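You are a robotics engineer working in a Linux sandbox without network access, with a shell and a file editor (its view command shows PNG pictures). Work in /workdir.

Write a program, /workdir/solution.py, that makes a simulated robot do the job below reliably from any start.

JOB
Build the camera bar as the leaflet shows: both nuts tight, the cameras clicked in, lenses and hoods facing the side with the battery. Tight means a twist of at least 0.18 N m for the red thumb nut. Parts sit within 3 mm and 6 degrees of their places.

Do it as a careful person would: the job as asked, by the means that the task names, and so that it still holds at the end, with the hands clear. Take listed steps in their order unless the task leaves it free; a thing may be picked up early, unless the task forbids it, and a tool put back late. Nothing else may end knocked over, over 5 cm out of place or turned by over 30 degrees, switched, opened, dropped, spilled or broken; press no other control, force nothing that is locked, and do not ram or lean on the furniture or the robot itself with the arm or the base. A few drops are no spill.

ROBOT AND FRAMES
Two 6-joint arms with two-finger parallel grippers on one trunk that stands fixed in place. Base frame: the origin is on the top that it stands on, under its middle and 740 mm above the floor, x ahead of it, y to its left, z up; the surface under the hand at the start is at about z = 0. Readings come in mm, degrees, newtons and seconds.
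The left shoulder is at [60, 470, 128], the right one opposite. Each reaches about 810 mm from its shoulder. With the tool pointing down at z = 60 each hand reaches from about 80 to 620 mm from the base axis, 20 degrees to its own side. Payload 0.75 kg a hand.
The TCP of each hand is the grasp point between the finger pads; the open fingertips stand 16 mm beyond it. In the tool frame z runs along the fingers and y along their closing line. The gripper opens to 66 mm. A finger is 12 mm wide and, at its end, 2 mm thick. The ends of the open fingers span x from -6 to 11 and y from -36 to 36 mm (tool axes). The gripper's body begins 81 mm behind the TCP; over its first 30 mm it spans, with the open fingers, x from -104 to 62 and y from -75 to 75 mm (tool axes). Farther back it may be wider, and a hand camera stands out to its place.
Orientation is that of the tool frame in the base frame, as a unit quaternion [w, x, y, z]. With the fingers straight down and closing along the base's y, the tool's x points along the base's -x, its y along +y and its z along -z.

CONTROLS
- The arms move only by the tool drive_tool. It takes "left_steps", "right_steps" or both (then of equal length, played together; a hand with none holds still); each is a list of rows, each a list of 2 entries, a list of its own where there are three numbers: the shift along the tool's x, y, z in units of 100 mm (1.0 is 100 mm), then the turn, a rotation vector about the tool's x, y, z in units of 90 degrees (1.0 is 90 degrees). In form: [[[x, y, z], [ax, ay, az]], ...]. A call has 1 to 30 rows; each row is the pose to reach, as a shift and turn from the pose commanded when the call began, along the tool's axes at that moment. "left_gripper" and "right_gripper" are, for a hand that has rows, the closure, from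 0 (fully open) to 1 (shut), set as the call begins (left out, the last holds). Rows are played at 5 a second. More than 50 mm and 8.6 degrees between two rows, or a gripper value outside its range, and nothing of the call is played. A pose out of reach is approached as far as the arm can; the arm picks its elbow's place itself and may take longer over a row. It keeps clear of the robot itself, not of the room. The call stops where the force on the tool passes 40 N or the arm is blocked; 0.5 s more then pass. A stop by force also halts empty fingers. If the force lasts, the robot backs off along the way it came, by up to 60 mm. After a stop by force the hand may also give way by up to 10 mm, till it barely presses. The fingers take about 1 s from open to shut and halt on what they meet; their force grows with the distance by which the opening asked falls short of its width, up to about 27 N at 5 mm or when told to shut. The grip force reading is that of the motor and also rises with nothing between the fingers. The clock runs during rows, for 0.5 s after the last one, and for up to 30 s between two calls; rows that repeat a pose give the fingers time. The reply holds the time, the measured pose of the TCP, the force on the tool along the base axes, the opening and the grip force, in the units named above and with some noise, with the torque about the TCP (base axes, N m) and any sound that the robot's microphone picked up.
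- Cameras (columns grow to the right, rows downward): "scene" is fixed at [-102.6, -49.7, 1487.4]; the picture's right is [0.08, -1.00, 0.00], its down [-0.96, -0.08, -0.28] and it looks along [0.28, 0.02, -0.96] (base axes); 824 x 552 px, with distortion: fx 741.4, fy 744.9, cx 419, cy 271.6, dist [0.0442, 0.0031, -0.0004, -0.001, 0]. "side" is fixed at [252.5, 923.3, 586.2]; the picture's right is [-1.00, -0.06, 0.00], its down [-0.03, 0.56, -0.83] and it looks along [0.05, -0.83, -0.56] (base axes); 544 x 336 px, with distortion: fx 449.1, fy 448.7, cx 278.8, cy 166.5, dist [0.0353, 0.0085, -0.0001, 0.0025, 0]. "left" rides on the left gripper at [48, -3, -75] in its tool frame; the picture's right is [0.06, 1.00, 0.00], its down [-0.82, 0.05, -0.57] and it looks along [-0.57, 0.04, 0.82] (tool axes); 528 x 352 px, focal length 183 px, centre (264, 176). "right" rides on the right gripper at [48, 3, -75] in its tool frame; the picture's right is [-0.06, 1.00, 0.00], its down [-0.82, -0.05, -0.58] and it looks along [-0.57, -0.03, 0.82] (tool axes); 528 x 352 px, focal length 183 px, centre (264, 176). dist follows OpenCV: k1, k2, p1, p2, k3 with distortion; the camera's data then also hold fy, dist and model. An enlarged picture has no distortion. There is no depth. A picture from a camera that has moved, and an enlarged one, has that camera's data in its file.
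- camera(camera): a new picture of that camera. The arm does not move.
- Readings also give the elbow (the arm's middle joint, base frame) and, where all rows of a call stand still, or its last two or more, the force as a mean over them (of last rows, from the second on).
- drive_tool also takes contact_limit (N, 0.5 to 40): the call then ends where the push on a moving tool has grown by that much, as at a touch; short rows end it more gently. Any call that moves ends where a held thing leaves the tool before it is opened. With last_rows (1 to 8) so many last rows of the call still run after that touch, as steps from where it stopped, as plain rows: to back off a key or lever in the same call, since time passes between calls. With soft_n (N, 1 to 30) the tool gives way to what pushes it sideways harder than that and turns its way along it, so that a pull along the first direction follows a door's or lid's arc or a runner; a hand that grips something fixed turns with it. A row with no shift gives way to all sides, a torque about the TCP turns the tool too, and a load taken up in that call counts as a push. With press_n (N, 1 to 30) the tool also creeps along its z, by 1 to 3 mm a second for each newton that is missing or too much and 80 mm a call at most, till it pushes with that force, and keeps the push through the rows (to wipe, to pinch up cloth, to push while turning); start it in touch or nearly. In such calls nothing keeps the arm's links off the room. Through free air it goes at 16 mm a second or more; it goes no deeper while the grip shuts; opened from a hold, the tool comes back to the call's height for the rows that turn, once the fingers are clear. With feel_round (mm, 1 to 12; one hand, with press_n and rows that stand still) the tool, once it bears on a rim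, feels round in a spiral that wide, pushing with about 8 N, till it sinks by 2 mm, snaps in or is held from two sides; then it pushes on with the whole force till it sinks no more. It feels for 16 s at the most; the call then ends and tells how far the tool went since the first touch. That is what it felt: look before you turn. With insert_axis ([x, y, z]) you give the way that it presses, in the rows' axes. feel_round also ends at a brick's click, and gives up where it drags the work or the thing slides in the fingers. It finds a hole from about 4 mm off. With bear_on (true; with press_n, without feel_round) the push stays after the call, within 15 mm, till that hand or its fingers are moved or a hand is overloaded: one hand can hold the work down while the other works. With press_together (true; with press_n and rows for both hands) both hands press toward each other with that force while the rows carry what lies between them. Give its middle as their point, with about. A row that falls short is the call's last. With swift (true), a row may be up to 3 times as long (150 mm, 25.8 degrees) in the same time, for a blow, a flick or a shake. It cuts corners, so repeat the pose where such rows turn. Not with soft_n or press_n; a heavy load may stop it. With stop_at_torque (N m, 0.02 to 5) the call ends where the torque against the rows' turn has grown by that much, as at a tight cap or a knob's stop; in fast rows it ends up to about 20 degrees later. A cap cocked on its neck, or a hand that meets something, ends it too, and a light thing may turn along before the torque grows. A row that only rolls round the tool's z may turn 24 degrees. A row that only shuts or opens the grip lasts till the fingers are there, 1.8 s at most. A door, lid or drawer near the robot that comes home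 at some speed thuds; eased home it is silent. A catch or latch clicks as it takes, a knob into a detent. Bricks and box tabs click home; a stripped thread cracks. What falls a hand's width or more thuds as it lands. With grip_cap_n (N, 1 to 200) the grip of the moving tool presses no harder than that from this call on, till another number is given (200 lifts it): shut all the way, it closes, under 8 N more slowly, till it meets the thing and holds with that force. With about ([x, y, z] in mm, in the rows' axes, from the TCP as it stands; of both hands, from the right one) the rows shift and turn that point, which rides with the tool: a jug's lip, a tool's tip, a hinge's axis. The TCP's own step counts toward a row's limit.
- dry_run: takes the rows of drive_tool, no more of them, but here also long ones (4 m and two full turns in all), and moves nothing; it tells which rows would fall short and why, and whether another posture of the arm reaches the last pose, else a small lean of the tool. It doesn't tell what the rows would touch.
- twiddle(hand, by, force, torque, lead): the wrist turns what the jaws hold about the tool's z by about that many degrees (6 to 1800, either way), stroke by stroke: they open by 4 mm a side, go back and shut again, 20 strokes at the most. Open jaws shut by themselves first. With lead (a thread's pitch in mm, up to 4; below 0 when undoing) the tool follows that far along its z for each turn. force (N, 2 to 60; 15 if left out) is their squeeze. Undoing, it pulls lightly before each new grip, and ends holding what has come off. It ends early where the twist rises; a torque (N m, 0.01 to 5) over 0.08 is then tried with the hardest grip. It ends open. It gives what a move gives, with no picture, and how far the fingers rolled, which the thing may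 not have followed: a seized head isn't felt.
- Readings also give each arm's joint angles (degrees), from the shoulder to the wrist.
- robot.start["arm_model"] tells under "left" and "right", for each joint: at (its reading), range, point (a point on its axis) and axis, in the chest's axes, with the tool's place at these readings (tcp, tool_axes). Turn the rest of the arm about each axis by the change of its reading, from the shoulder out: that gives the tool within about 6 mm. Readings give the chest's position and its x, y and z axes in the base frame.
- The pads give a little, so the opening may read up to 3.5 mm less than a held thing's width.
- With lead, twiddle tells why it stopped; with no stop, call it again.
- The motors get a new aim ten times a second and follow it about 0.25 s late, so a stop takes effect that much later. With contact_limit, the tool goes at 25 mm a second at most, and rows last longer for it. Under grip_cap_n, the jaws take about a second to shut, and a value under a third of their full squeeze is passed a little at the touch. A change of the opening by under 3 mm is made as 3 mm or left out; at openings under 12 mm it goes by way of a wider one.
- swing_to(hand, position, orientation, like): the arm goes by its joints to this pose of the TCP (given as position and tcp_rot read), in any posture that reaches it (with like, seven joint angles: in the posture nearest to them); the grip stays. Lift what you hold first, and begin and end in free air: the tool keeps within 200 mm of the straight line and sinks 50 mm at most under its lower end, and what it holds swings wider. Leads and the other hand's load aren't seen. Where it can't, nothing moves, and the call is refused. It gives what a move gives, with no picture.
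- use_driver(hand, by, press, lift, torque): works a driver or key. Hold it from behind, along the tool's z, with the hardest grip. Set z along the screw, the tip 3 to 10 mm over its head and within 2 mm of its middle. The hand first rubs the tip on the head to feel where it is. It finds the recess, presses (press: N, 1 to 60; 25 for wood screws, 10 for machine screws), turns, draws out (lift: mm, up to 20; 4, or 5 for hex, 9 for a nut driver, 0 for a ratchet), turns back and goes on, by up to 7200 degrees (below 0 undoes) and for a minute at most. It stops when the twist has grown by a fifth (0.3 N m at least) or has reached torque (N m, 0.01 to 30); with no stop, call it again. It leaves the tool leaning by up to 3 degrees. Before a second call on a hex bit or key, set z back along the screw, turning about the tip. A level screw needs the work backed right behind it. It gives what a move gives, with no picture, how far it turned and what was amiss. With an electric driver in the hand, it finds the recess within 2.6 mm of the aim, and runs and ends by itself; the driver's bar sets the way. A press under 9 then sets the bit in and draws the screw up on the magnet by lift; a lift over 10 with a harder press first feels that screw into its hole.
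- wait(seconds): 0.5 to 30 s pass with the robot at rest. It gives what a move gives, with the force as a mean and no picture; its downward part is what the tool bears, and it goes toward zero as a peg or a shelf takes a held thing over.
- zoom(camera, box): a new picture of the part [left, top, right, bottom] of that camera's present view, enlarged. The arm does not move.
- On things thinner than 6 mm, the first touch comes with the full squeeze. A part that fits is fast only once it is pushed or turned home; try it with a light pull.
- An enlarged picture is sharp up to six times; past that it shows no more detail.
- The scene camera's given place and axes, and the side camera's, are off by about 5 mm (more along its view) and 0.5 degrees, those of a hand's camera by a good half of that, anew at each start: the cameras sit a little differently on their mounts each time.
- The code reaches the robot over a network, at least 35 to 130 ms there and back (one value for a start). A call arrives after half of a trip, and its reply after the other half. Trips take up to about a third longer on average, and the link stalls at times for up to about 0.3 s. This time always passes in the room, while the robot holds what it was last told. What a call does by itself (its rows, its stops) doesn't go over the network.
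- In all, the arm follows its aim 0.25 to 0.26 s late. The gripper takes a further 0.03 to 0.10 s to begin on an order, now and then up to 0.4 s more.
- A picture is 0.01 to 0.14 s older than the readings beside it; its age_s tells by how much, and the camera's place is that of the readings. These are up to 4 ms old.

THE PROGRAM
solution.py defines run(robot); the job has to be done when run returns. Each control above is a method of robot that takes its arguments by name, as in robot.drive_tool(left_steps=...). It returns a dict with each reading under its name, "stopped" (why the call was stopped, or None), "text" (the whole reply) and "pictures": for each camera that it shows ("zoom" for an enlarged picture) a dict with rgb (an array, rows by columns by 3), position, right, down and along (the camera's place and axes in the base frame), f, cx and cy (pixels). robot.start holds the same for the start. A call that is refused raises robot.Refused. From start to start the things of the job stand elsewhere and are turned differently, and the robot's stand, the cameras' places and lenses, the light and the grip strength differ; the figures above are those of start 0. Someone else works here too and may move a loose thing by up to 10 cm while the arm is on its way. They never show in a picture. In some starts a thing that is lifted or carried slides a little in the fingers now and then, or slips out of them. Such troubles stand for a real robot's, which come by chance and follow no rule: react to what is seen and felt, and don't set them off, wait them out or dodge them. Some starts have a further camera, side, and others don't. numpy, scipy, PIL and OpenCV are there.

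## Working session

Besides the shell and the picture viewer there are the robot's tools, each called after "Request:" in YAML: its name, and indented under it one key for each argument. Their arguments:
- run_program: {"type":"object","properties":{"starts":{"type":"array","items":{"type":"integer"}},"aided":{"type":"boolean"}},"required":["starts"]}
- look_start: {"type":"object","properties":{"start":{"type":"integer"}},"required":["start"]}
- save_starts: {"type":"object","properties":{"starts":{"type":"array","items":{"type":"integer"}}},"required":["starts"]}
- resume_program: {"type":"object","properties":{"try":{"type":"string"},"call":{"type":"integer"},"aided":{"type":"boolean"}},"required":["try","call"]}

Start 0 reads:
time: 0.0
left_position: [324.4, 143.3, 259.2]
left_tcp_rot: [-0.004, 0.001, 1.0, 0.003]
left_wrist_force: [-0.4, -0.3, -0.7]
left_ft_torque: [-0.03, -0.03, 0.01]
left_width: 65.9
left_finger_force: 0.1
left_joint angles: [51.0, 13.3, 0.0, 66.5, 0.1, 100.8, 50.9]
left_elbow: [139.9, 371.1, 405.8]
right_position: [374.2, -187.6, 217.0]
right_tcp_rot: [-0.003, -0.001, 1.0, -0.005]
right_wrist_force: [-0.4, 0.0, -1.2]
right_ft_torque: [-0.01, 0.0, 0.0]
right_width: 65.9
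right_finger_force: 0.0
right_joint angles: [42.0, 12.9, 0.0, 75.3, -0.1, 92.5, 41.9]
right_elbow: [153.0, -385.8, 407.2]
chest position: [0.1, -0.1, 127.9]
chest axes: [[1.0, -0.0002, 0.0], [0.0002, 1.0, 0.0], [0.0, 0.0, 1.0]]
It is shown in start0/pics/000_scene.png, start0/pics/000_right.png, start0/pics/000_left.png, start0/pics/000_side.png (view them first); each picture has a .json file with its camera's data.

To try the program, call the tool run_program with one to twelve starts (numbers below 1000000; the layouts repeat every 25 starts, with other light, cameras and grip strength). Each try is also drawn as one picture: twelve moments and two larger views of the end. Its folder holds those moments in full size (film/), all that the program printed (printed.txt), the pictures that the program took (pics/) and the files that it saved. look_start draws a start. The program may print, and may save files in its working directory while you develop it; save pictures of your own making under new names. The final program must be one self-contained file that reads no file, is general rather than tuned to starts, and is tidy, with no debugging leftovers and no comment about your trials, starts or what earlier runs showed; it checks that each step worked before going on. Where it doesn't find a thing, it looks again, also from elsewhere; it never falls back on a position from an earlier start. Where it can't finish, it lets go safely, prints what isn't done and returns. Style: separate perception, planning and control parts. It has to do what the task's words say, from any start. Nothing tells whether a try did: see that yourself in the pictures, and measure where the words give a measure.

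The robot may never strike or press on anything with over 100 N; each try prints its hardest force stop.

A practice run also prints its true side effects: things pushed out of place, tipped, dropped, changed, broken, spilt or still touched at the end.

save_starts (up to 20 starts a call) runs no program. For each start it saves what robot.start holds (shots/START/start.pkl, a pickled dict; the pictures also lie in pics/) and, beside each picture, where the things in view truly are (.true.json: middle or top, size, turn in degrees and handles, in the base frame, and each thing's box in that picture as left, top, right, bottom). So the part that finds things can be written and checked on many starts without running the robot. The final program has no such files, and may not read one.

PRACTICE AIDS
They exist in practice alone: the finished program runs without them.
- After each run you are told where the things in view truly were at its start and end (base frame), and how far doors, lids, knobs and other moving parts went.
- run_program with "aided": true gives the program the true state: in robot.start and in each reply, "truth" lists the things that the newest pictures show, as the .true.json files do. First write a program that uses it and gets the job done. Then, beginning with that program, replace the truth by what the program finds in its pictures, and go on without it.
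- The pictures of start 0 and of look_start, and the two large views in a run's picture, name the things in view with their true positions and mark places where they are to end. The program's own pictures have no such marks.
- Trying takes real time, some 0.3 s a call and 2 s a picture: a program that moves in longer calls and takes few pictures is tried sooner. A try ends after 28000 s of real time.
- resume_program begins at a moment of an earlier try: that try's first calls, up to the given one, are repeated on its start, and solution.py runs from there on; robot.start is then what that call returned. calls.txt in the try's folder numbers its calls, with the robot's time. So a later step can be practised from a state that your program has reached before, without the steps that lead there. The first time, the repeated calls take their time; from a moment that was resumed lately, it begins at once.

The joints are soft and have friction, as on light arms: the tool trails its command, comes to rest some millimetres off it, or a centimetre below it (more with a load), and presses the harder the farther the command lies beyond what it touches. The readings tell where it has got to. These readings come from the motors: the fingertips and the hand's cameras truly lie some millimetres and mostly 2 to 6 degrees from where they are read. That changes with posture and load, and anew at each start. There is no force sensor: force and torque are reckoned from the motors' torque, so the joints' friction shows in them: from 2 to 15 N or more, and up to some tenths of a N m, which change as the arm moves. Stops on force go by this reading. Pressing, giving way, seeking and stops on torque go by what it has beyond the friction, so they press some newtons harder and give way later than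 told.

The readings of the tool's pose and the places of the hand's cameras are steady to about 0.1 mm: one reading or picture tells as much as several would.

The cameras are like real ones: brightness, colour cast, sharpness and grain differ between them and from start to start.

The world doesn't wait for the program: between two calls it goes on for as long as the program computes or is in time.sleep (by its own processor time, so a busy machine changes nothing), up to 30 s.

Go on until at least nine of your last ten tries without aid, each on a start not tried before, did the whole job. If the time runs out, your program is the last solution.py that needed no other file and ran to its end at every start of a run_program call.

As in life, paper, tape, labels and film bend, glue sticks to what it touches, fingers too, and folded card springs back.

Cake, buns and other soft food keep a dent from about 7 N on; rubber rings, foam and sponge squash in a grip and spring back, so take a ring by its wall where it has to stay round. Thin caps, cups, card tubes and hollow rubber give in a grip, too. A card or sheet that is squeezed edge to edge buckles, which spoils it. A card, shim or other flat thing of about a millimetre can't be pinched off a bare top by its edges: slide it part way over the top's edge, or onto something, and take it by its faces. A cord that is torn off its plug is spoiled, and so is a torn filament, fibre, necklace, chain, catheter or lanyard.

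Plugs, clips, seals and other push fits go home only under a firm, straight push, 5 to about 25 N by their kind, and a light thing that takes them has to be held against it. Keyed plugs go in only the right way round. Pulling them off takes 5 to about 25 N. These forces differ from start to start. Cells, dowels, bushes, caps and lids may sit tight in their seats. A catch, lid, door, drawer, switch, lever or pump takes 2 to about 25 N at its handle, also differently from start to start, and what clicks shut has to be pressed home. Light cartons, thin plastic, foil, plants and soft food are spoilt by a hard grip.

```bash
cd /workdir; ls -laR . | head -50; cat start0/pics/*.json; nproc; free -g; python3 -c "import cv2, scipy, numpy; print(cv2.__version__, scipy.__version__, numpy.__version__)"; pip list 2>/dev/null
```

```text
.:
total 16
drwxr-xr-x  4 agent agent 4096 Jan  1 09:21 .
drwxr-xr-x 22 root  root  4096 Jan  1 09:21 ..
drwxr-xr-x  2 agent agent 4096 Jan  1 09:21 pics
drwxr-xr-x  3 agent agent 4096 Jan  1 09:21 start0

./pics:
total 8
drwxr-xr-x 2 agent agent 4096 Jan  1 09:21 .
drwxr-xr-x 4 agent agent 4096 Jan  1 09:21 ..

./start0:
total 12
drwxr-xr-x 3 agent agent 4096 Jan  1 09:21 .
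drwxr-xr-x 4 agent agent 4096 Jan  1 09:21 ..
drwxr-xr-x 2 agent agent 4096 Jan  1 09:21 pics

./start0/pics:
total 1440
drwxr-xr-x 2 agent agent   4096 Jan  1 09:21 .
drwxr-xr-x 3 agent agent   4096 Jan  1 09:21 ..
-rw-r--r-- 1 agent agent    195 Jan  1  1970 000_left.json
-rw-r--r-- 1 agent agent 258117 Jan  1  1970 000_left.png
-rw-r--r-- 1 agent agent    194 Jan  1  1970 000_right.json
-rw-r--r-- 1 agent agent 274667 Jan  1  1970 000_right.png
-rw-r--r-- 1 agent agent    274 Jan  1  1970 000_scene.json
-rw-r--r-- 1 agent agent 595993 Jan  1  1970 000_scene.png
-rw-r--r-- 1 agent agent    273 Jan  1  1970 000_side.json
-rw-r--r-- 1 agent agent 308328 Jan  1  1970 000_side.png
{"position": [276.9, 139.7, 334.4], "right": [-0.0599, 0.9981, 0.0078], "down": [0.8205, 0.0447, 0.5698], "along": [0.5684, 0.0405, -0.8218], "f": 182.7, "cx": 264.0, "cy": 176.0, "age_s": 0.075}{"position": [326.2, -184.8, 293.1], "right": [0.057, 0.9984, -0.0094], "down": [0.82, -0.0415, 0.5708], "along": [0.5695, -0.0402, -0.821], "f": 182.7, "cx": 264.0, "cy": 176.0, "age_s": 0.096}{"position": [-102.6, -49.7, 1487.4], "right": [0.0794, -0.9968, 0.0], "down": [-0.9567, -0.0762, -0.281], "along": [0.2801, 0.0223, -0.9597], "f": 741.4, "cx": 419.0, "cy": 271.6, "fy": 744.9, "dist": [0.0442, 0.0031, -0.0004, -0.001, 0], "model": "radial", "age_s": 0.093}{"position": [252.5, 923.3, 586.2], "right": [-0.9983, -0.0588, 0.0], "down": [-0.0328, 0.5561, -0.8305], "along": [0.0489, -0.829, -0.5571], "f": 449.1, "cx": 278.8, "cy": 166.5, "fy": 448.7, "dist": [0.0353, 0.0085, -0.0001, 0.0025, 0], "model": "radial", "age_s": 0.065}2
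               total        used        free      shared  buff/cache   available
Mem:               3           0           3           0           0           3
Swap:              0           0           0
4.12.0 1.16.1 2.3.5
```

View /workdir/start0/pics/000_scene.png

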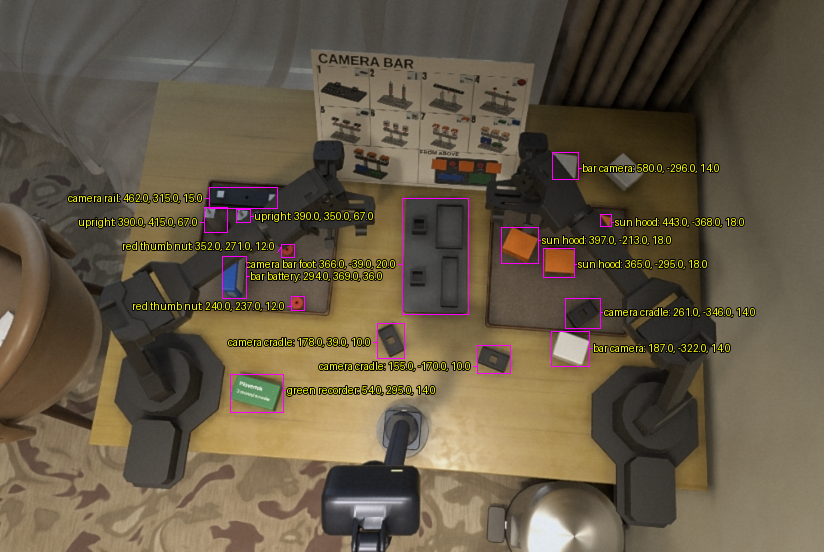

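View /workdir/start0/pics/000_right.png

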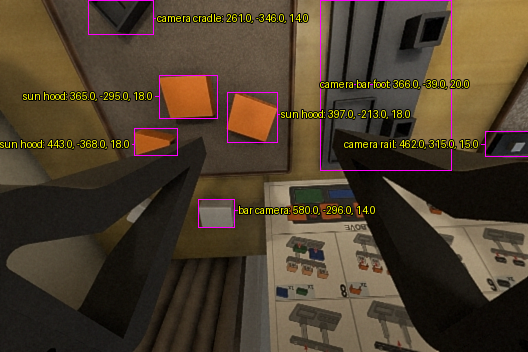

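View /workdir/start0/pics/000_left.png

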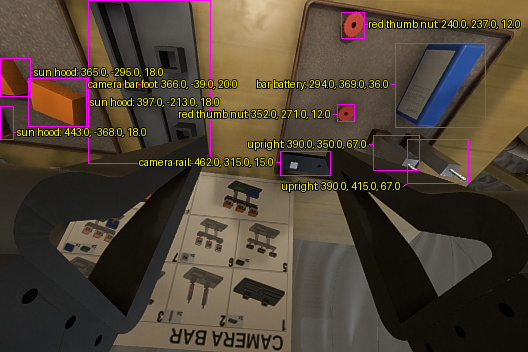

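View /workdir/start0/pics/000_side.png

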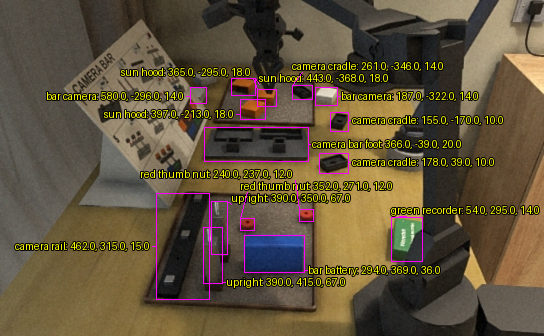

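```bash
cd /workdir; cat > solution.py <<'EOF'
import pickle, json
def run(robot):
    s = robot.start
    print({k:(v if k not in('pictures',) else list(v)) for k,v in s.items()})
    for box in ([305,40,545,200],[310,60,430,140],[415,65,535,145],[310,100,430,180],[410,115,530,195],[370,190,520,320]):
        r = robot.zoom(camera="scene", box=box)
        print(r['text'], r['pictures']['zoom']['rgb'].shape)
    r = robot.zoom(camera="side", box=[130,180,330,320])
    r = robot.zoom(camera="side", box=[190,60,370,180])
EOF
```

```text
(no output)
```

Request:
run_program:
  starts: [0]
  aided: true

```text
start 0: the program ran to its end; ended at 1 s after 8 calls; force stops 0; side effects: none; picture: runs/001_start0/film.png
truly, at the start (base frame, mm): camera bar foot middle [366.0, -39.0, 20.0], turned 3.0 degrees; upright middle [390.0, 415.0, 67.0], turned -90.0 degrees; upright middle [390.0, 350.0, 67.0], turned -90.0 degrees; camera rail middle [462.0, 315.0, 15.0], turned -90.0 degrees; camera cradle middle [155.0, -170.0, 10.0], turned -108.0 degrees; sun hood middle [443.0, -368.0, 18.0], turned 163.0 degrees; camera cradle middle [178.0, 39.0, 10.0], turned 30.0 degrees; sun hood middle [365.0, -295.0, 18.0], turned -90.0 degrees; camera cradle middle [261.0, -346.0, 14.0], turned -54.0 degrees; sun hood middle [397.0, -213.0, 18.0], turned 68.0 degrees; bar battery middle [294.0, 369.0, 36.0], turned -87.0 degrees; green recorder middle [54.0, 295.0, 14.0], turned -101.0 degrees; red thumb nut middle [352.0, 271.0, 12.0], turned 79.0 degrees; red thumb nut middle [240.0, 237.0, 12.0], turned -105.0 degrees; bar camera middle [580.0, -296.0, 14.0], turned -4.0 degrees; bar camera middle [187.0, -322.0, 14.0], turned 164.0 degrees
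truly, at the end (base frame, mm): camera bar foot middle [366.0, -39.0, 20.0], turned 3.0 degrees; upright middle [390.0, 415.0, 67.0], turned -90.0 degrees; upright middle [390.0, 350.0, 67.0], turned -90.0 degrees; camera rail middle [462.0, 315.0, 15.0], turned -90.0 degrees; camera cradle middle [155.0, -170.0, 10.0], turned -108.0 degrees; sun hood middle [443.0, -368.0, 18.0], turned 163.0 degrees; camera cradle middle [178.0, 39.0, 10.0], turned 30.0 degrees; sun hood middle [365.0, -295.0, 18.0], turned -90.0 degrees; camera cradle middle [261.0, -346.0, 14.0], turned -54.0 degrees; sun hood middle [397.0, -213.0, 18.0], turned 68.0 degrees; bar battery middle [294.0, 369.0, 36.0], turned -87.0 degrees; green recorder middle [54.0, 295.0, 14.0], turned -101.0 degrees; red thumb nut middle [352.0, 271.0, 12.0], turned 79.0 degrees; red thumb nut middle [240.0, 237.0, 12.0], turned -105.0 degrees; bar camera middle [580.0, -296.0, 14.0], turned -4.0 degrees; bar camera middle [187.0, -322.0, 14.0], turned 164.0 degrees
 [54.0, 295.0, 14.0], 'size': [90.0, 50.0, 28.0], 'yaw': -101.0, 'tilt': 0, 'foot_top_z': [0.0, 28.0]}, {'name': 'red thumb nut', 'centre': [352.0, 271.0, 12.0], 'size': [26.0, 26.0, 15.0], 'yaw': 79.0, 'tilt': 0, 'foot_top_z': [4.0, 19.0]}, {'name': 'red thumb nut', 'centre': [240.0, 237.0, 12.0], 'size': [26.0, 26.0, 15.0], 'yaw': -105.0, 'tilt': 0, 'foot_top_z': [4.0, 19.0]}, {'name': 'bar camera', 'centre': [580.0, -296.0, 14.0], 'size': [52.0, 28.0, 62.0], 'yaw': -4.0, 'tilt': 90, 'foot_top_z': [0.0, 28.0]}, {'name': 'bar camera', 'centre': [187.0, -322.0, 14.0], 'size': [52.0, 28.0, 62.0], 'yaw': 164.0, 'tilt': 90, 'foot_top_z': [0.0, 28.0]}], 'pictures': ['scene', 'right', 'left', 'side'], 'arm_model': {'left': {'at': [50.98, 13.32, 0.0, 66.53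, 0.1, 100.79, 50.9], 'range': [[-175.0, 175.0], [-104.0, 70.0], [0.0, 0.0], [2.0, 178.0], [-175.0, 175.0], [-105.0, 126.0], [-175.0, 175.0]], 'point': [[60.0, 470.0, -48.0], [60.0, 470.0, 0.0], [60.0, 470.0, 0.0], [140.0, 371.3, 278.2], [263.9, 218.3, 313.5], [325.9, 141.8, 331.1], [325.0, 142.6, 226.4]], 'axis': [[0.0, 0.0, -1.0], [0.777, 0.6295, 0.0], [0.0, 0.0, 0.0], [0.777, 0.6295, 0.0], [-0.6197, 0.7648, -0.1762], [0.7772, 0.6293, -0.0017], [0.0083, -0.0075, 0.9999]], 'slides': [False, False, False, False, False, False, False], 'tcp': [324.3, 143.3, 131.4], 'tool_axes': [[-1.0, 0.0009, 0.0075], [0.0009, 1.0, 0.0075], [-0.0075, 0.0075, -0.9999]]}, 'right': {'at': [42.02, 12.9, 0.0, 75.26, -0.09, 92.49, 41.87], 'range': [[-175.0, 175.0], [-104.0, 70.0], [0.0, 0.0], [2.0, 178.0], [-175.0, 175.0], [-105.0, 126.0], [-175.0, 175.0]], 'point': [[60.0, -470.0, -48.0], [60.0, -470.0, 0.0], [60.0, -470.0, 0.0], [152.9, -386.3, 279.2], [301.4, -252.5, 285.6], [375.6, -185.6, 288.8], [374.9, -186.5, 184.1]], 'axis': [[0.0, 0.0, 1.0], [-0.6694, 0.7429, 0.0], [0.0, 0.0, 0.0], [-0.6694, 0.7429, 0.0], [0.7425, 0.6691, 0.0322], [-0.6694, 0.7429, -0.0016], [-0.0072, -0.0087, -0.9999]], 'slides': [False, False, False, False, False, False, False], 'tcp': [374.2, -187.3, 89.1], 'tool_axes': [[-1.0, -0.0019, 0.0064], [-0.0019, 1.0, -0.0087], [-0.0064, -0.0087, -0.9999]]}}}
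3.44 times; it has an f, cx and cy of its own (549, 824, 3)
6.89 times; it has an f, cx and cy of its own (549, 824, 3)
6.88 times; it has an f, cx and cy of its own (549, 824, 3)
6.88 times; it has an f, cx and cy of its own (549, 824, 3)
6.88 times; it has an f, cx and cy of its own (549, 824, 3)
4.25 times; it has an f, cx and cy of its own (549, 824, 3)
```

Request:
save_starts:
  starts: [0,1,2,3,4,5,6,7,8,9,10,11,12]

```text
shots/0: start.pkl, pics/000_scene.true.json, pics/000_right.true.json, pics/000_left.true.json, pics/000_side.true.json
shots/1: start.pkl, pics/000_scene.true.json, pics/000_right.true.json, pics/000_left.true.json, pics/000_side.true.json
shots/2: start.pkl, pics/000_scene.true.json, pics/000_right.true.json, pics/000_left.true.json, pics/000_side.true.json
shots/3: start.pkl, pics/000_scene.true.json, pics/000_right.true.json, pics/000_left.true.json, pics/000_side.true.json
shots/4: start.pkl, pics/000_scene.true.json, pics/000_right.true.json, pics/000_left.true.json, pics/000_side.true.json
shots/5: start.pkl, pics/000_scene.true.json, pics/000_right.true.json, pics/000_left.true.json, pics/000_side.true.json
shots/6: start.pkl, pics/000_scene.true.json, pics/000_right.true.json, pics/000_left.true.json, pics/000_side.true.json
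shots/7: start.pkl, pics/000_scene.true.json, pics/000_right.true.json, pics/000_left.true.json, pics/000_side.true.json
shots/8: start.pkl, pics/000_scene.true.json, pics/000_right.true.json, pics/000_left.true.json, pics/000_side.true.json
shots/9: start.pkl, pics/000_scene.true.json, pics/000_right.true.json, pics/000_left.true.json, pics/000_side.true.json
shots/10: start.pkl, pics/000_scene.true.json, pics/000_right.true.json, pics/000_left.true.json, pics/000_side.true.json
shots/11: start.pkl, pics/000_scene.true.json, pics/000_right.true.json, pics/000_left.true.json, pics/000_side.true.json
shots/12: start.pkl, pics/000_scene.true.json, pics/000_right.true.json, pics/000_left.true.json, pics/000_side.true.json
```

```bash
cd /workdir; ls -R runs/001_start0 | head -50; cat runs/001_start0/calls.txt; python3 -c "
import json
for t in json.load(open('shots/0/pics/000_scene.true.json')) if isinstance(json.load(open('shots/0/pics/000_scene.true.json')),list) else json.load(open('shots/0/pics/000_scene.true.json')).items(): print(t)
"; head -c 1500 runs/001_start0/printed.txt
```

```text
runs/001_start0:
calls.txt
film
film.png
pics
printed.txt
solution.py

runs/001_start0/film:
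00_0s.png
01_0s.png
02_0s.png
03_0s.png
04_0s.png
05_0s.png
06_1s.png
07_1s.png
08_1s.png
09_1s.png
10_1s.png
11_1s.png

runs/001_start0/pics:
000_left.json
000_left.png
000_right.json
000_right.png
000_scene.json
000_scene.png
000_side.json
000_side.png
001_zoom.json
001_zoom.png
002_zoom.json
002_zoom.png
003_zoom.json
003_zoom.png
004_zoom.json
004_zoom.png
005_zoom.json
005_zoom.png
006_zoom.json
006_zoom.png
007_zoom.json
007_zoom.png
008_zoom.json
008_zoom.png
1 0.1 s zoom
2 0.3 s zoom
3 0.4 s zoom
4 0.6 s zoom
5 0.7 s zoom
6 0.9 s zoom
7 1.0 s zoom
8 1.2 s zoom
('time_s', 0.0)
('things', [{'name': 'camera bar foot', 'centre': [366.0, -39.0, 20.0], 'size': [250.0, 132.0, 40.0], 'yaw': 3.0, 'tilt': 0, 'foot_top_z': [0.0, 40.0], 'box': [402, 198, 468, 314]}, {'name': 'upright', 'centre': [390.0, 415.0, 67.0], 'size': [20.0, 20.0, 126.0], 'yaw': -90.0, 'tilt': 0, 'foot_top_z': [4.0, 130.0], 'box': [204, 207, 227, 232]}, {'name': 'upright', 'centre': [390.0, 350.0, 67.0], 'size': [20.0, 20.0, 126.0], 'yaw': -90.0, 'tilt': 0, 'foot_top_z': [4.0, 130.0], 'box': [236, 209, 250, 222]}, {'name': 'camera rail', 'centre': [462.0, 315.0, 15.0], 'size': [268.0, 36.0, 21.0], 'yaw': -90.0, 'tilt': 0, 'foot_top_z': [4.0, 25.0], 'box': [209, 187, 277, 208]}, {'name': 'camera cradle', 'centre': [155.0, -170.0, 10.0], 'size': [59.0, 35.0, 20.0], 'yaw': -108.0, 'tilt': 0, 'foot_top_z': [0.0, 20.0], 'box': [477, 345, 510, 373]}, {'name': 'sun hood', 'centre': [443.0, -368.0, 18.0], 'size': [59.0, 50.0, 27.0], 'yaw': 163.0, 'tilt': 0, 'foot_top_z': [4.0, 31.0], 'box': [600, 214, 611, 226]}, {'name': 'camera cradle', 'centre': [178.0, 39.0, 10.0], 'size': [59.0, 35.0, 20.0], 'yaw': 30.0, 'tilt': 0, 'foot_top_z': [0.0, 20.0], 'box': [377, 323, 404, 358]}, {'name': 'sun hood', 'centre': [365.0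, -295.0, 18.0], 'size': [59.0, 50.0, 27.0], 'yaw': -90.0, 'tilt': 0, 'foot_top_z': [4.0, 31.0], 'box': [543, 248, 574, 277]}, {'name': 'camera cradle', 'centre': [261.0, -346.0, 14.0], 'size': [59.0, 35.0, 20.0], 'yaw': -54.0, 'tilt': 0, 'foot_top_z': [4.0, 24.0], 'box': [565, 298, 600, 328]}, {'name': 'sun hood', 'centre': [397.0, -213.0, 18.0], 'size': [59.0, 50.0, 27.0], 'yaw': 68.0, 'tilt': 0, 'foot_top_z': [4.0, 31.0], 'box': [501, 227, 538, 263]}, {'name': 'bar battery', 'centre': [294.0, 369.0, 36.0], 'size': [28.0, 100.0, 64.0], 'yaw': -87.0, 'tilt': 0, 'foot_top_z': [4.0, 68.0], 'box': [222, 256, 246, 298]}, {'name': 'green recorder', 'centre': [54.0, 295.0, 14.0], 'size': [90.0, 50.0, 28.0], 'yaw': -101.0, 'tilt': 0, 'foot_top_z': [0.0, 28.0], 'box': [230, 374, 283, 412]}, {'name': 'red thumb nut', 'centre': [352.0, 271.0, 12.0], 'size': [26.0, 26.0, 15.0], 'yaw': 79.0, 'tilt': 0, 'foot_top_z': [4.0, 19.0], 'box': [281, 244, 294, 257]}, {'name': 'red thumb nut', 'centre': [240.0, 237.0, 12.0], 'size': [26.0, 26.0, 15.0], 'yaw': -105.0, 'tilt': 0, 'foot_top_z': [4.0, 19.0], 'box': [291, 296, 304, 310]}, {'name': 'bar camera', 'centre': [580.0, -296.0, 14.0], 'size': [52.0, 28.0, 62.0], 'yaw': -4.0, 'tilt': 90, 'foot_top_z': [0.0, 28.0], 'box': [552, 152, 578, 179]}, {'name': 'bar camera', 'centre': [187.0, -322.0, 14.0], 'size': [52.0, 28.0, 62.0], 'yaw': 164.0, 'tilt': 90, 'foot_top_z': [0.0, 28.0], 'box': [551, 331, 589, 366]}])
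{'stopped': None, 'text': 'time: 0.0\nleft_position: [324.4, 143.3, 259.2]\nleft_tcp_rot: [-0.004, 0.001, 1.0, 0.003]\nleft_wrist_force: [-0.4, -0.3, -0.7]\nleft_ft_torque: [-0.03, -0.03, 0.01]\nleft_width: 65.9\nleft_finger_force: 0.1\nleft_joint angles: [51.0, 13.3, 0.0, 66.5, 0.1, 100.8, 50.9]\nleft_elbow: [139.9, 371.1, 405.8]\nright_position: [374.2, -187.6, 217.0]\nright_tcp_rot: [-0.003, -0.001, 1.0, -0.005]\nright_wrist_force: [-0.4, 0.0, -1.2]\nright_ft_torque: [-0.01, 0.0, 0.0]\nright_width: 65.9\nright_finger_force: 0.0\nright_joint angles: [42.0, 12.9, 0.0, 75.3, -0.1, 92.5, 41.9]\nright_elbow: [153.0, -385.8, 407.2]\nchest position: [0.1, -0.1, 127.9]\nchest axes: [[1.0, -0.0002, 0.0], [0.0002, 1.0, 0.0], [0.0, 0.0, 1.0]]', 'time': 0.0, 'left_position': [324.4, 143.3, 259.2], 'left_tcp_rot': [-0.004, 0.001, 1.0, 0.003], 'left_wrist_force': [-0.4, -0.3, -0.7], 'left_ft_torque': [-0.03, -0.03, 0.01], 'left_width': 65.9, 'left_finger_force': 0.1, 'left_joint angles': [51.0, 13.3, 0.0, 66.5, 0.1, 100.8, 50.9], 'left_elbow': [139.9, 371.1, 405.8], 'right_position': [374.2, -187.6, 217.0], 'right_tcp_rot': [-0.003, -0.001, 1.0, -0.005], 'right_wrist_force': [-0.4, 0.0, -1.2], 'right_ft_torque': [-0.01, 0.0, 0.0], 'right_width': 65.9, 'right_finger_force': 0.0, 'right_joint angles': [42.0, 12.9, 0.0, 75.3, -0.1, 92.5, 41.9], 'right_elbow': [153.0, -385.8, 407.2], 'chest position': [0.1, -0.1, 127.9], 'chest axes': [[1.0, -0.0002, 0.0], [0.0002, 1.0, 0.0], [0.0, 0.0, 1.0
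```

View /workdir/runs/001_start0/pics/001_zoom.png

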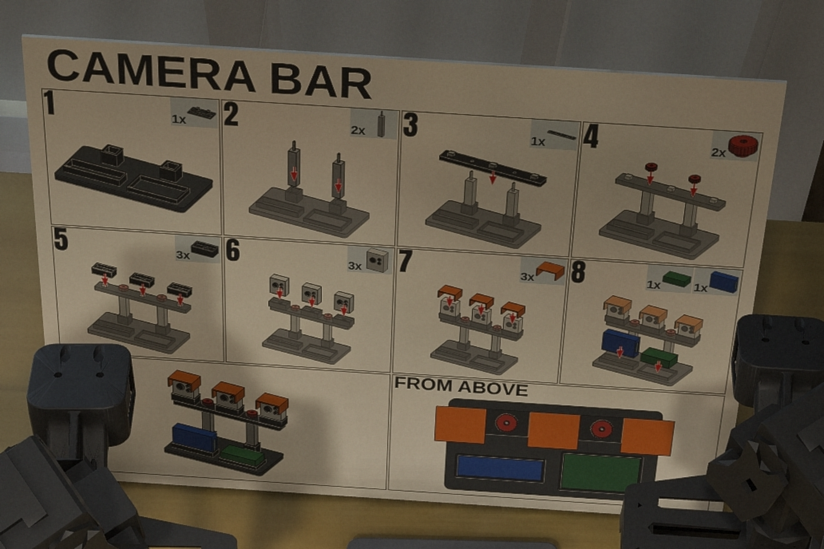

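View /workdir/runs/001_start0/pics/002_zoom.png

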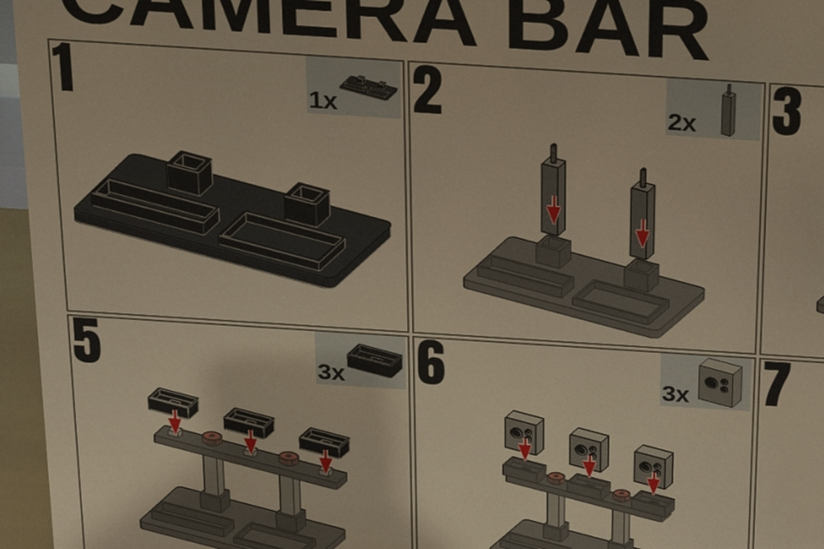

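View /workdir/runs/001_start0/pics/003_zoom.png

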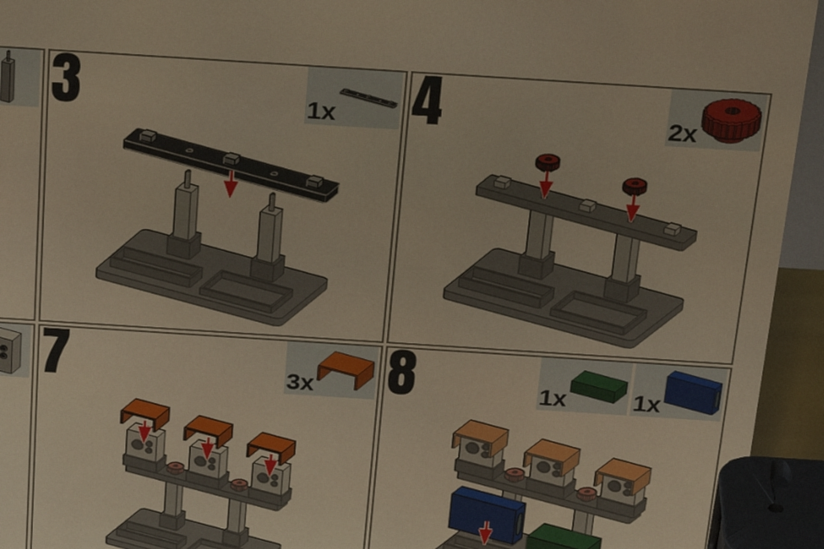

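View /workdir/runs/001_start0/pics/004_zoom.png

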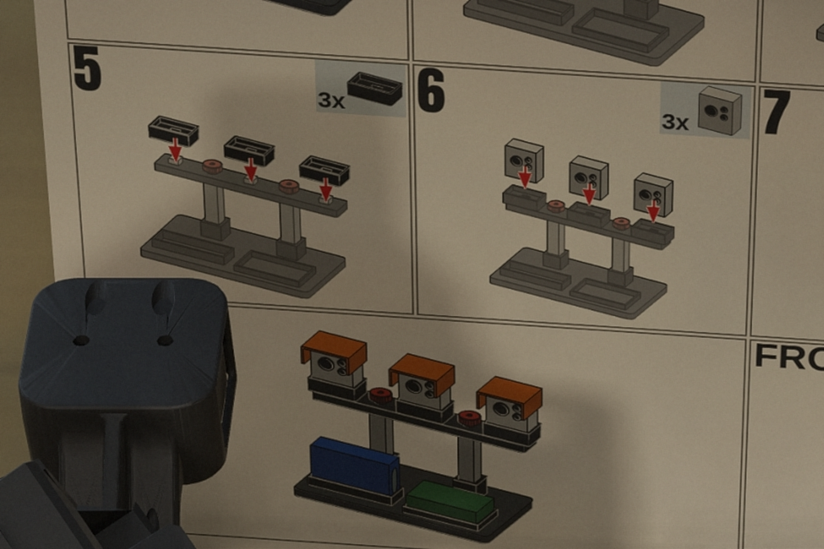

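View /workdir/runs/001_start0/pics/005_zoom.png

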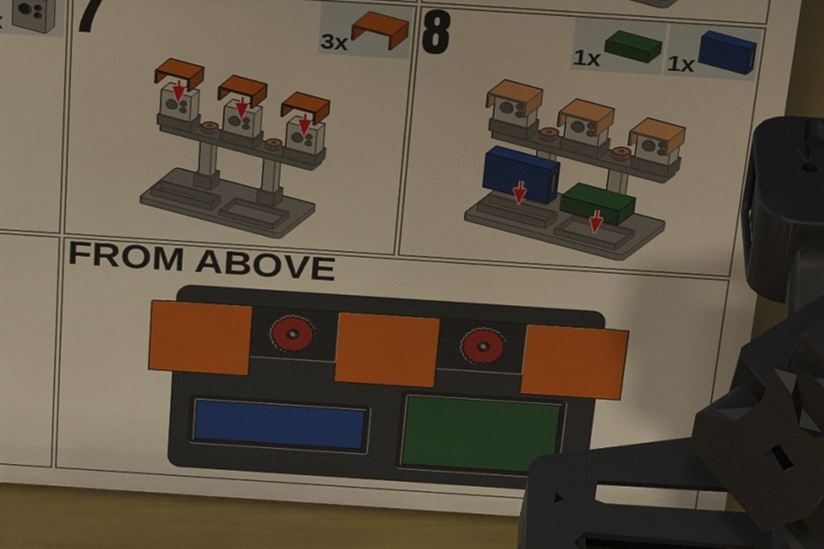

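View /workdir/runs/001_start0/pics/006_zoom.png

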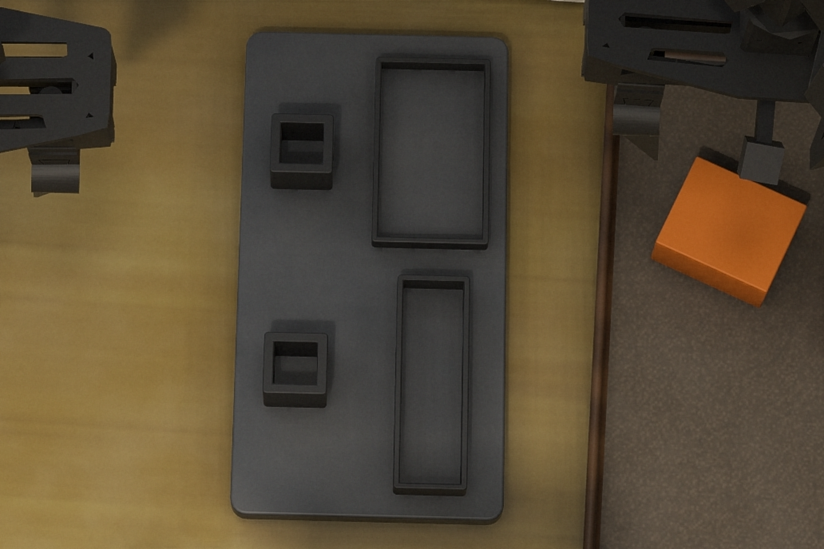

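View /workdir/runs/001_start0/pics/007_zoom.png

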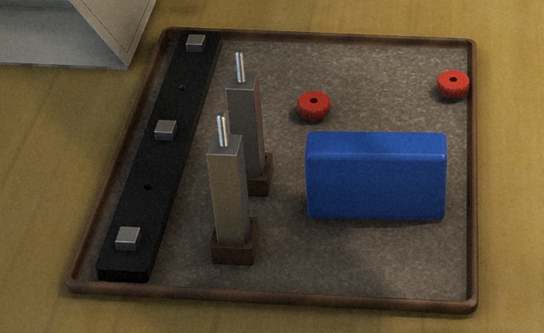

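View /workdir/runs/001_start0/pics/008_zoom.png

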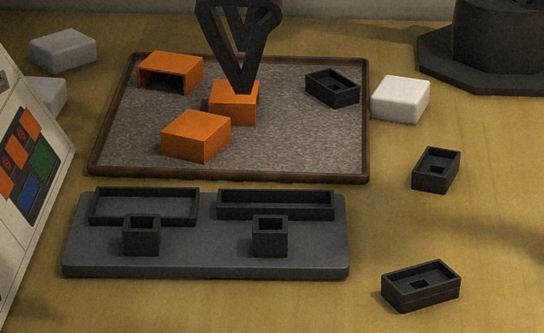

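```bash
cd /workdir; python3 - <<'EOF'
import cv2, numpy as np, json, pickle, os
ims=[cv2.imread(f'shots/{i}/pics/000_scene.png') for i in range(13)]
print([im.shape for im in ims])
def m(idx,name):
    L=[cv2.resize(ims[i],(824,552))[60:500,60:780] for i in idx]
    cv2.imwrite(name,np.vstack([np.hstack(L[:2]),np.hstack(L[2:4]),np.hstack(L[4:6])]))
m(range(1,7),'pics/m1.png'); m(range(7,13),'pics/m2.png')
for i in range(13):
    s=pickle.load(open(f'shots/{i}/start.pkl','rb'))
    p=s['pictures']['scene']
    print(i,list(s['pictures']),np.round(p['position']),p['f'],p['rgb'].shape,s['left_position'],s['right_position'],s['chest position'], s['arm_model']['left']['point'][1], s['pictures']['left']['f'], s['pictures']['left']['rgb'].shape)
EOF
```

```text
[(552, 824, 3), (552, 824, 3), (552, 824, 3), (552, 824, 3), (552, 824, 3), (552, 824, 3), (552, 824, 3), (552, 824, 3), (552, 824, 3), (552, 824, 3), (552, 824, 3), (552, 824, 3), (552, 824, 3)]
0 ['scene', 'right', 'left', 'side'] [-103.  -50. 1487.] 741.4 (552, 824, 3) [324.4, 143.3, 259.2] [374.2, -187.6, 217.0] [0.1, -0.1, 127.9] [60.0, 470.0, 0.0] 182.7 (352, 528, 3)
1 ['scene', 'right', 'left', 'side'] [-167.  281. 1460.] 741.4 (552, 824, 3) [330.4, 128.5, 215.2] [404.6, -273.6, 216.0] [0.1, 0.0, 128.1] [60.0, 470.0, 0.0] 182.7 (352, 528, 3)
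2 ['scene', 'right', 'left', 'side'] [ 603.  -62. 1132.] 717.3 (552, 824, 3) [353.0, 26.5, 212.5] [311.7, -376.2, 279.8] [-0.0, 0.1, 128.1] [60.0, 470.0, 0.0] 182.7 (352, 528, 3)
3 ['scene', 'right', 'left', 'side'] [  38.  -25. 1157.] 741.4 (552, 824, 3) [289.7, 2.7, 214.9] [366.6, -347.1, 239.5] [-0.1, 0.0, 127.8] [60.0, 470.0, 0.0] 182.7 (352, 528, 3)
4 ['scene', 'right', 'left', 'side'] [ 463. -249. 1522.] 741.4 (552, 824, 3) [352.9, 33.0, 214.7] [344.6, -237.8, 241.0] [-0.1, -0.0, 128.0] [60.0, 470.0, 0.0] 182.7 (352, 528, 3)
5 ['scene', 'right', 'left', 'side'] [ 355.  155. 1486.] 717.9 (552, 824, 3) [344.7, 82.9, 215.0] [395.7, -469.5, 210.4] [-0.1, 0.0, 128.0] [60.0, 470.0, 0.0] 182.7 (352, 528, 3)
6 ['scene', 'right', 'left', 'side'] [  65.  311. 1076.] 658.6 (552, 824, 3) [326.5, 138.2, 216.8] [331.9, -124.5, 216.4] [-0.0, 0.1, 128.1] [60.0, 470.0, 0.0] 182.7 (352, 528, 3)
7 ['scene', 'right', 'left', 'side'] [ 488.   -6. 1161.] 709.3 (552, 824, 3) [339.6, 101.0, 215.1] [291.2, -201.4, 283.2] [0.1, -0.1, 128.0] [60.0, 470.0, 0.0] 182.7 (352, 528, 3)
8 ['scene', 'right', 'left', 'side'] [ 174.  286. 1583.] 608.0 (552, 824, 3) [353.3, 29.0, 213.9] [364.3, -286.6, 264.3] [0.1, -0.0, 128.0] [60.0, 470.0, 0.0] 182.7 (352, 528, 3)
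9 ['scene', 'right', 'left', 'side'] [ -16.  140. 1171.] 641.8 (552, 824, 3) [328.7, 132.2, 216.6] [303.0, -183.9, 255.4] [-0.0, 0.1, 128.0] [60.0, 470.0, 0.0] 182.7 (352, 528, 3)
10 ['scene', 'right', 'left', 'side'] [ -42.   11. 1076.] 741.4 (552, 824, 3) [348.2, 66.8, 214.6] [389.9, -311.7, 259.6] [-0.1, 0.2, 128.0] [60.0, 470.0, 0.0] 182.7 (352, 528, 3)
11 ['scene', 'right', 'left', 'side'] [ 377.   68. 1506.] 652.0 (552, 824, 3) [347.0, 73.1, 239.3] [320.1, -269.0, 291.4] [0.0, -0.0, 128.0] [60.0, 470.0, 0.0] 182.7 (352, 528, 3)
12 ['scene', 'right', 'left', 'side'] [ 373.   38. 1152.] 537.9 (552, 824, 3) [342.7, 89.8, 215.4] [314.2, -162.5, 246.7] [0.0, 0.1, 127.7] [60.0, 470.0, 0.0] 182.7 (352, 528, 3)
```

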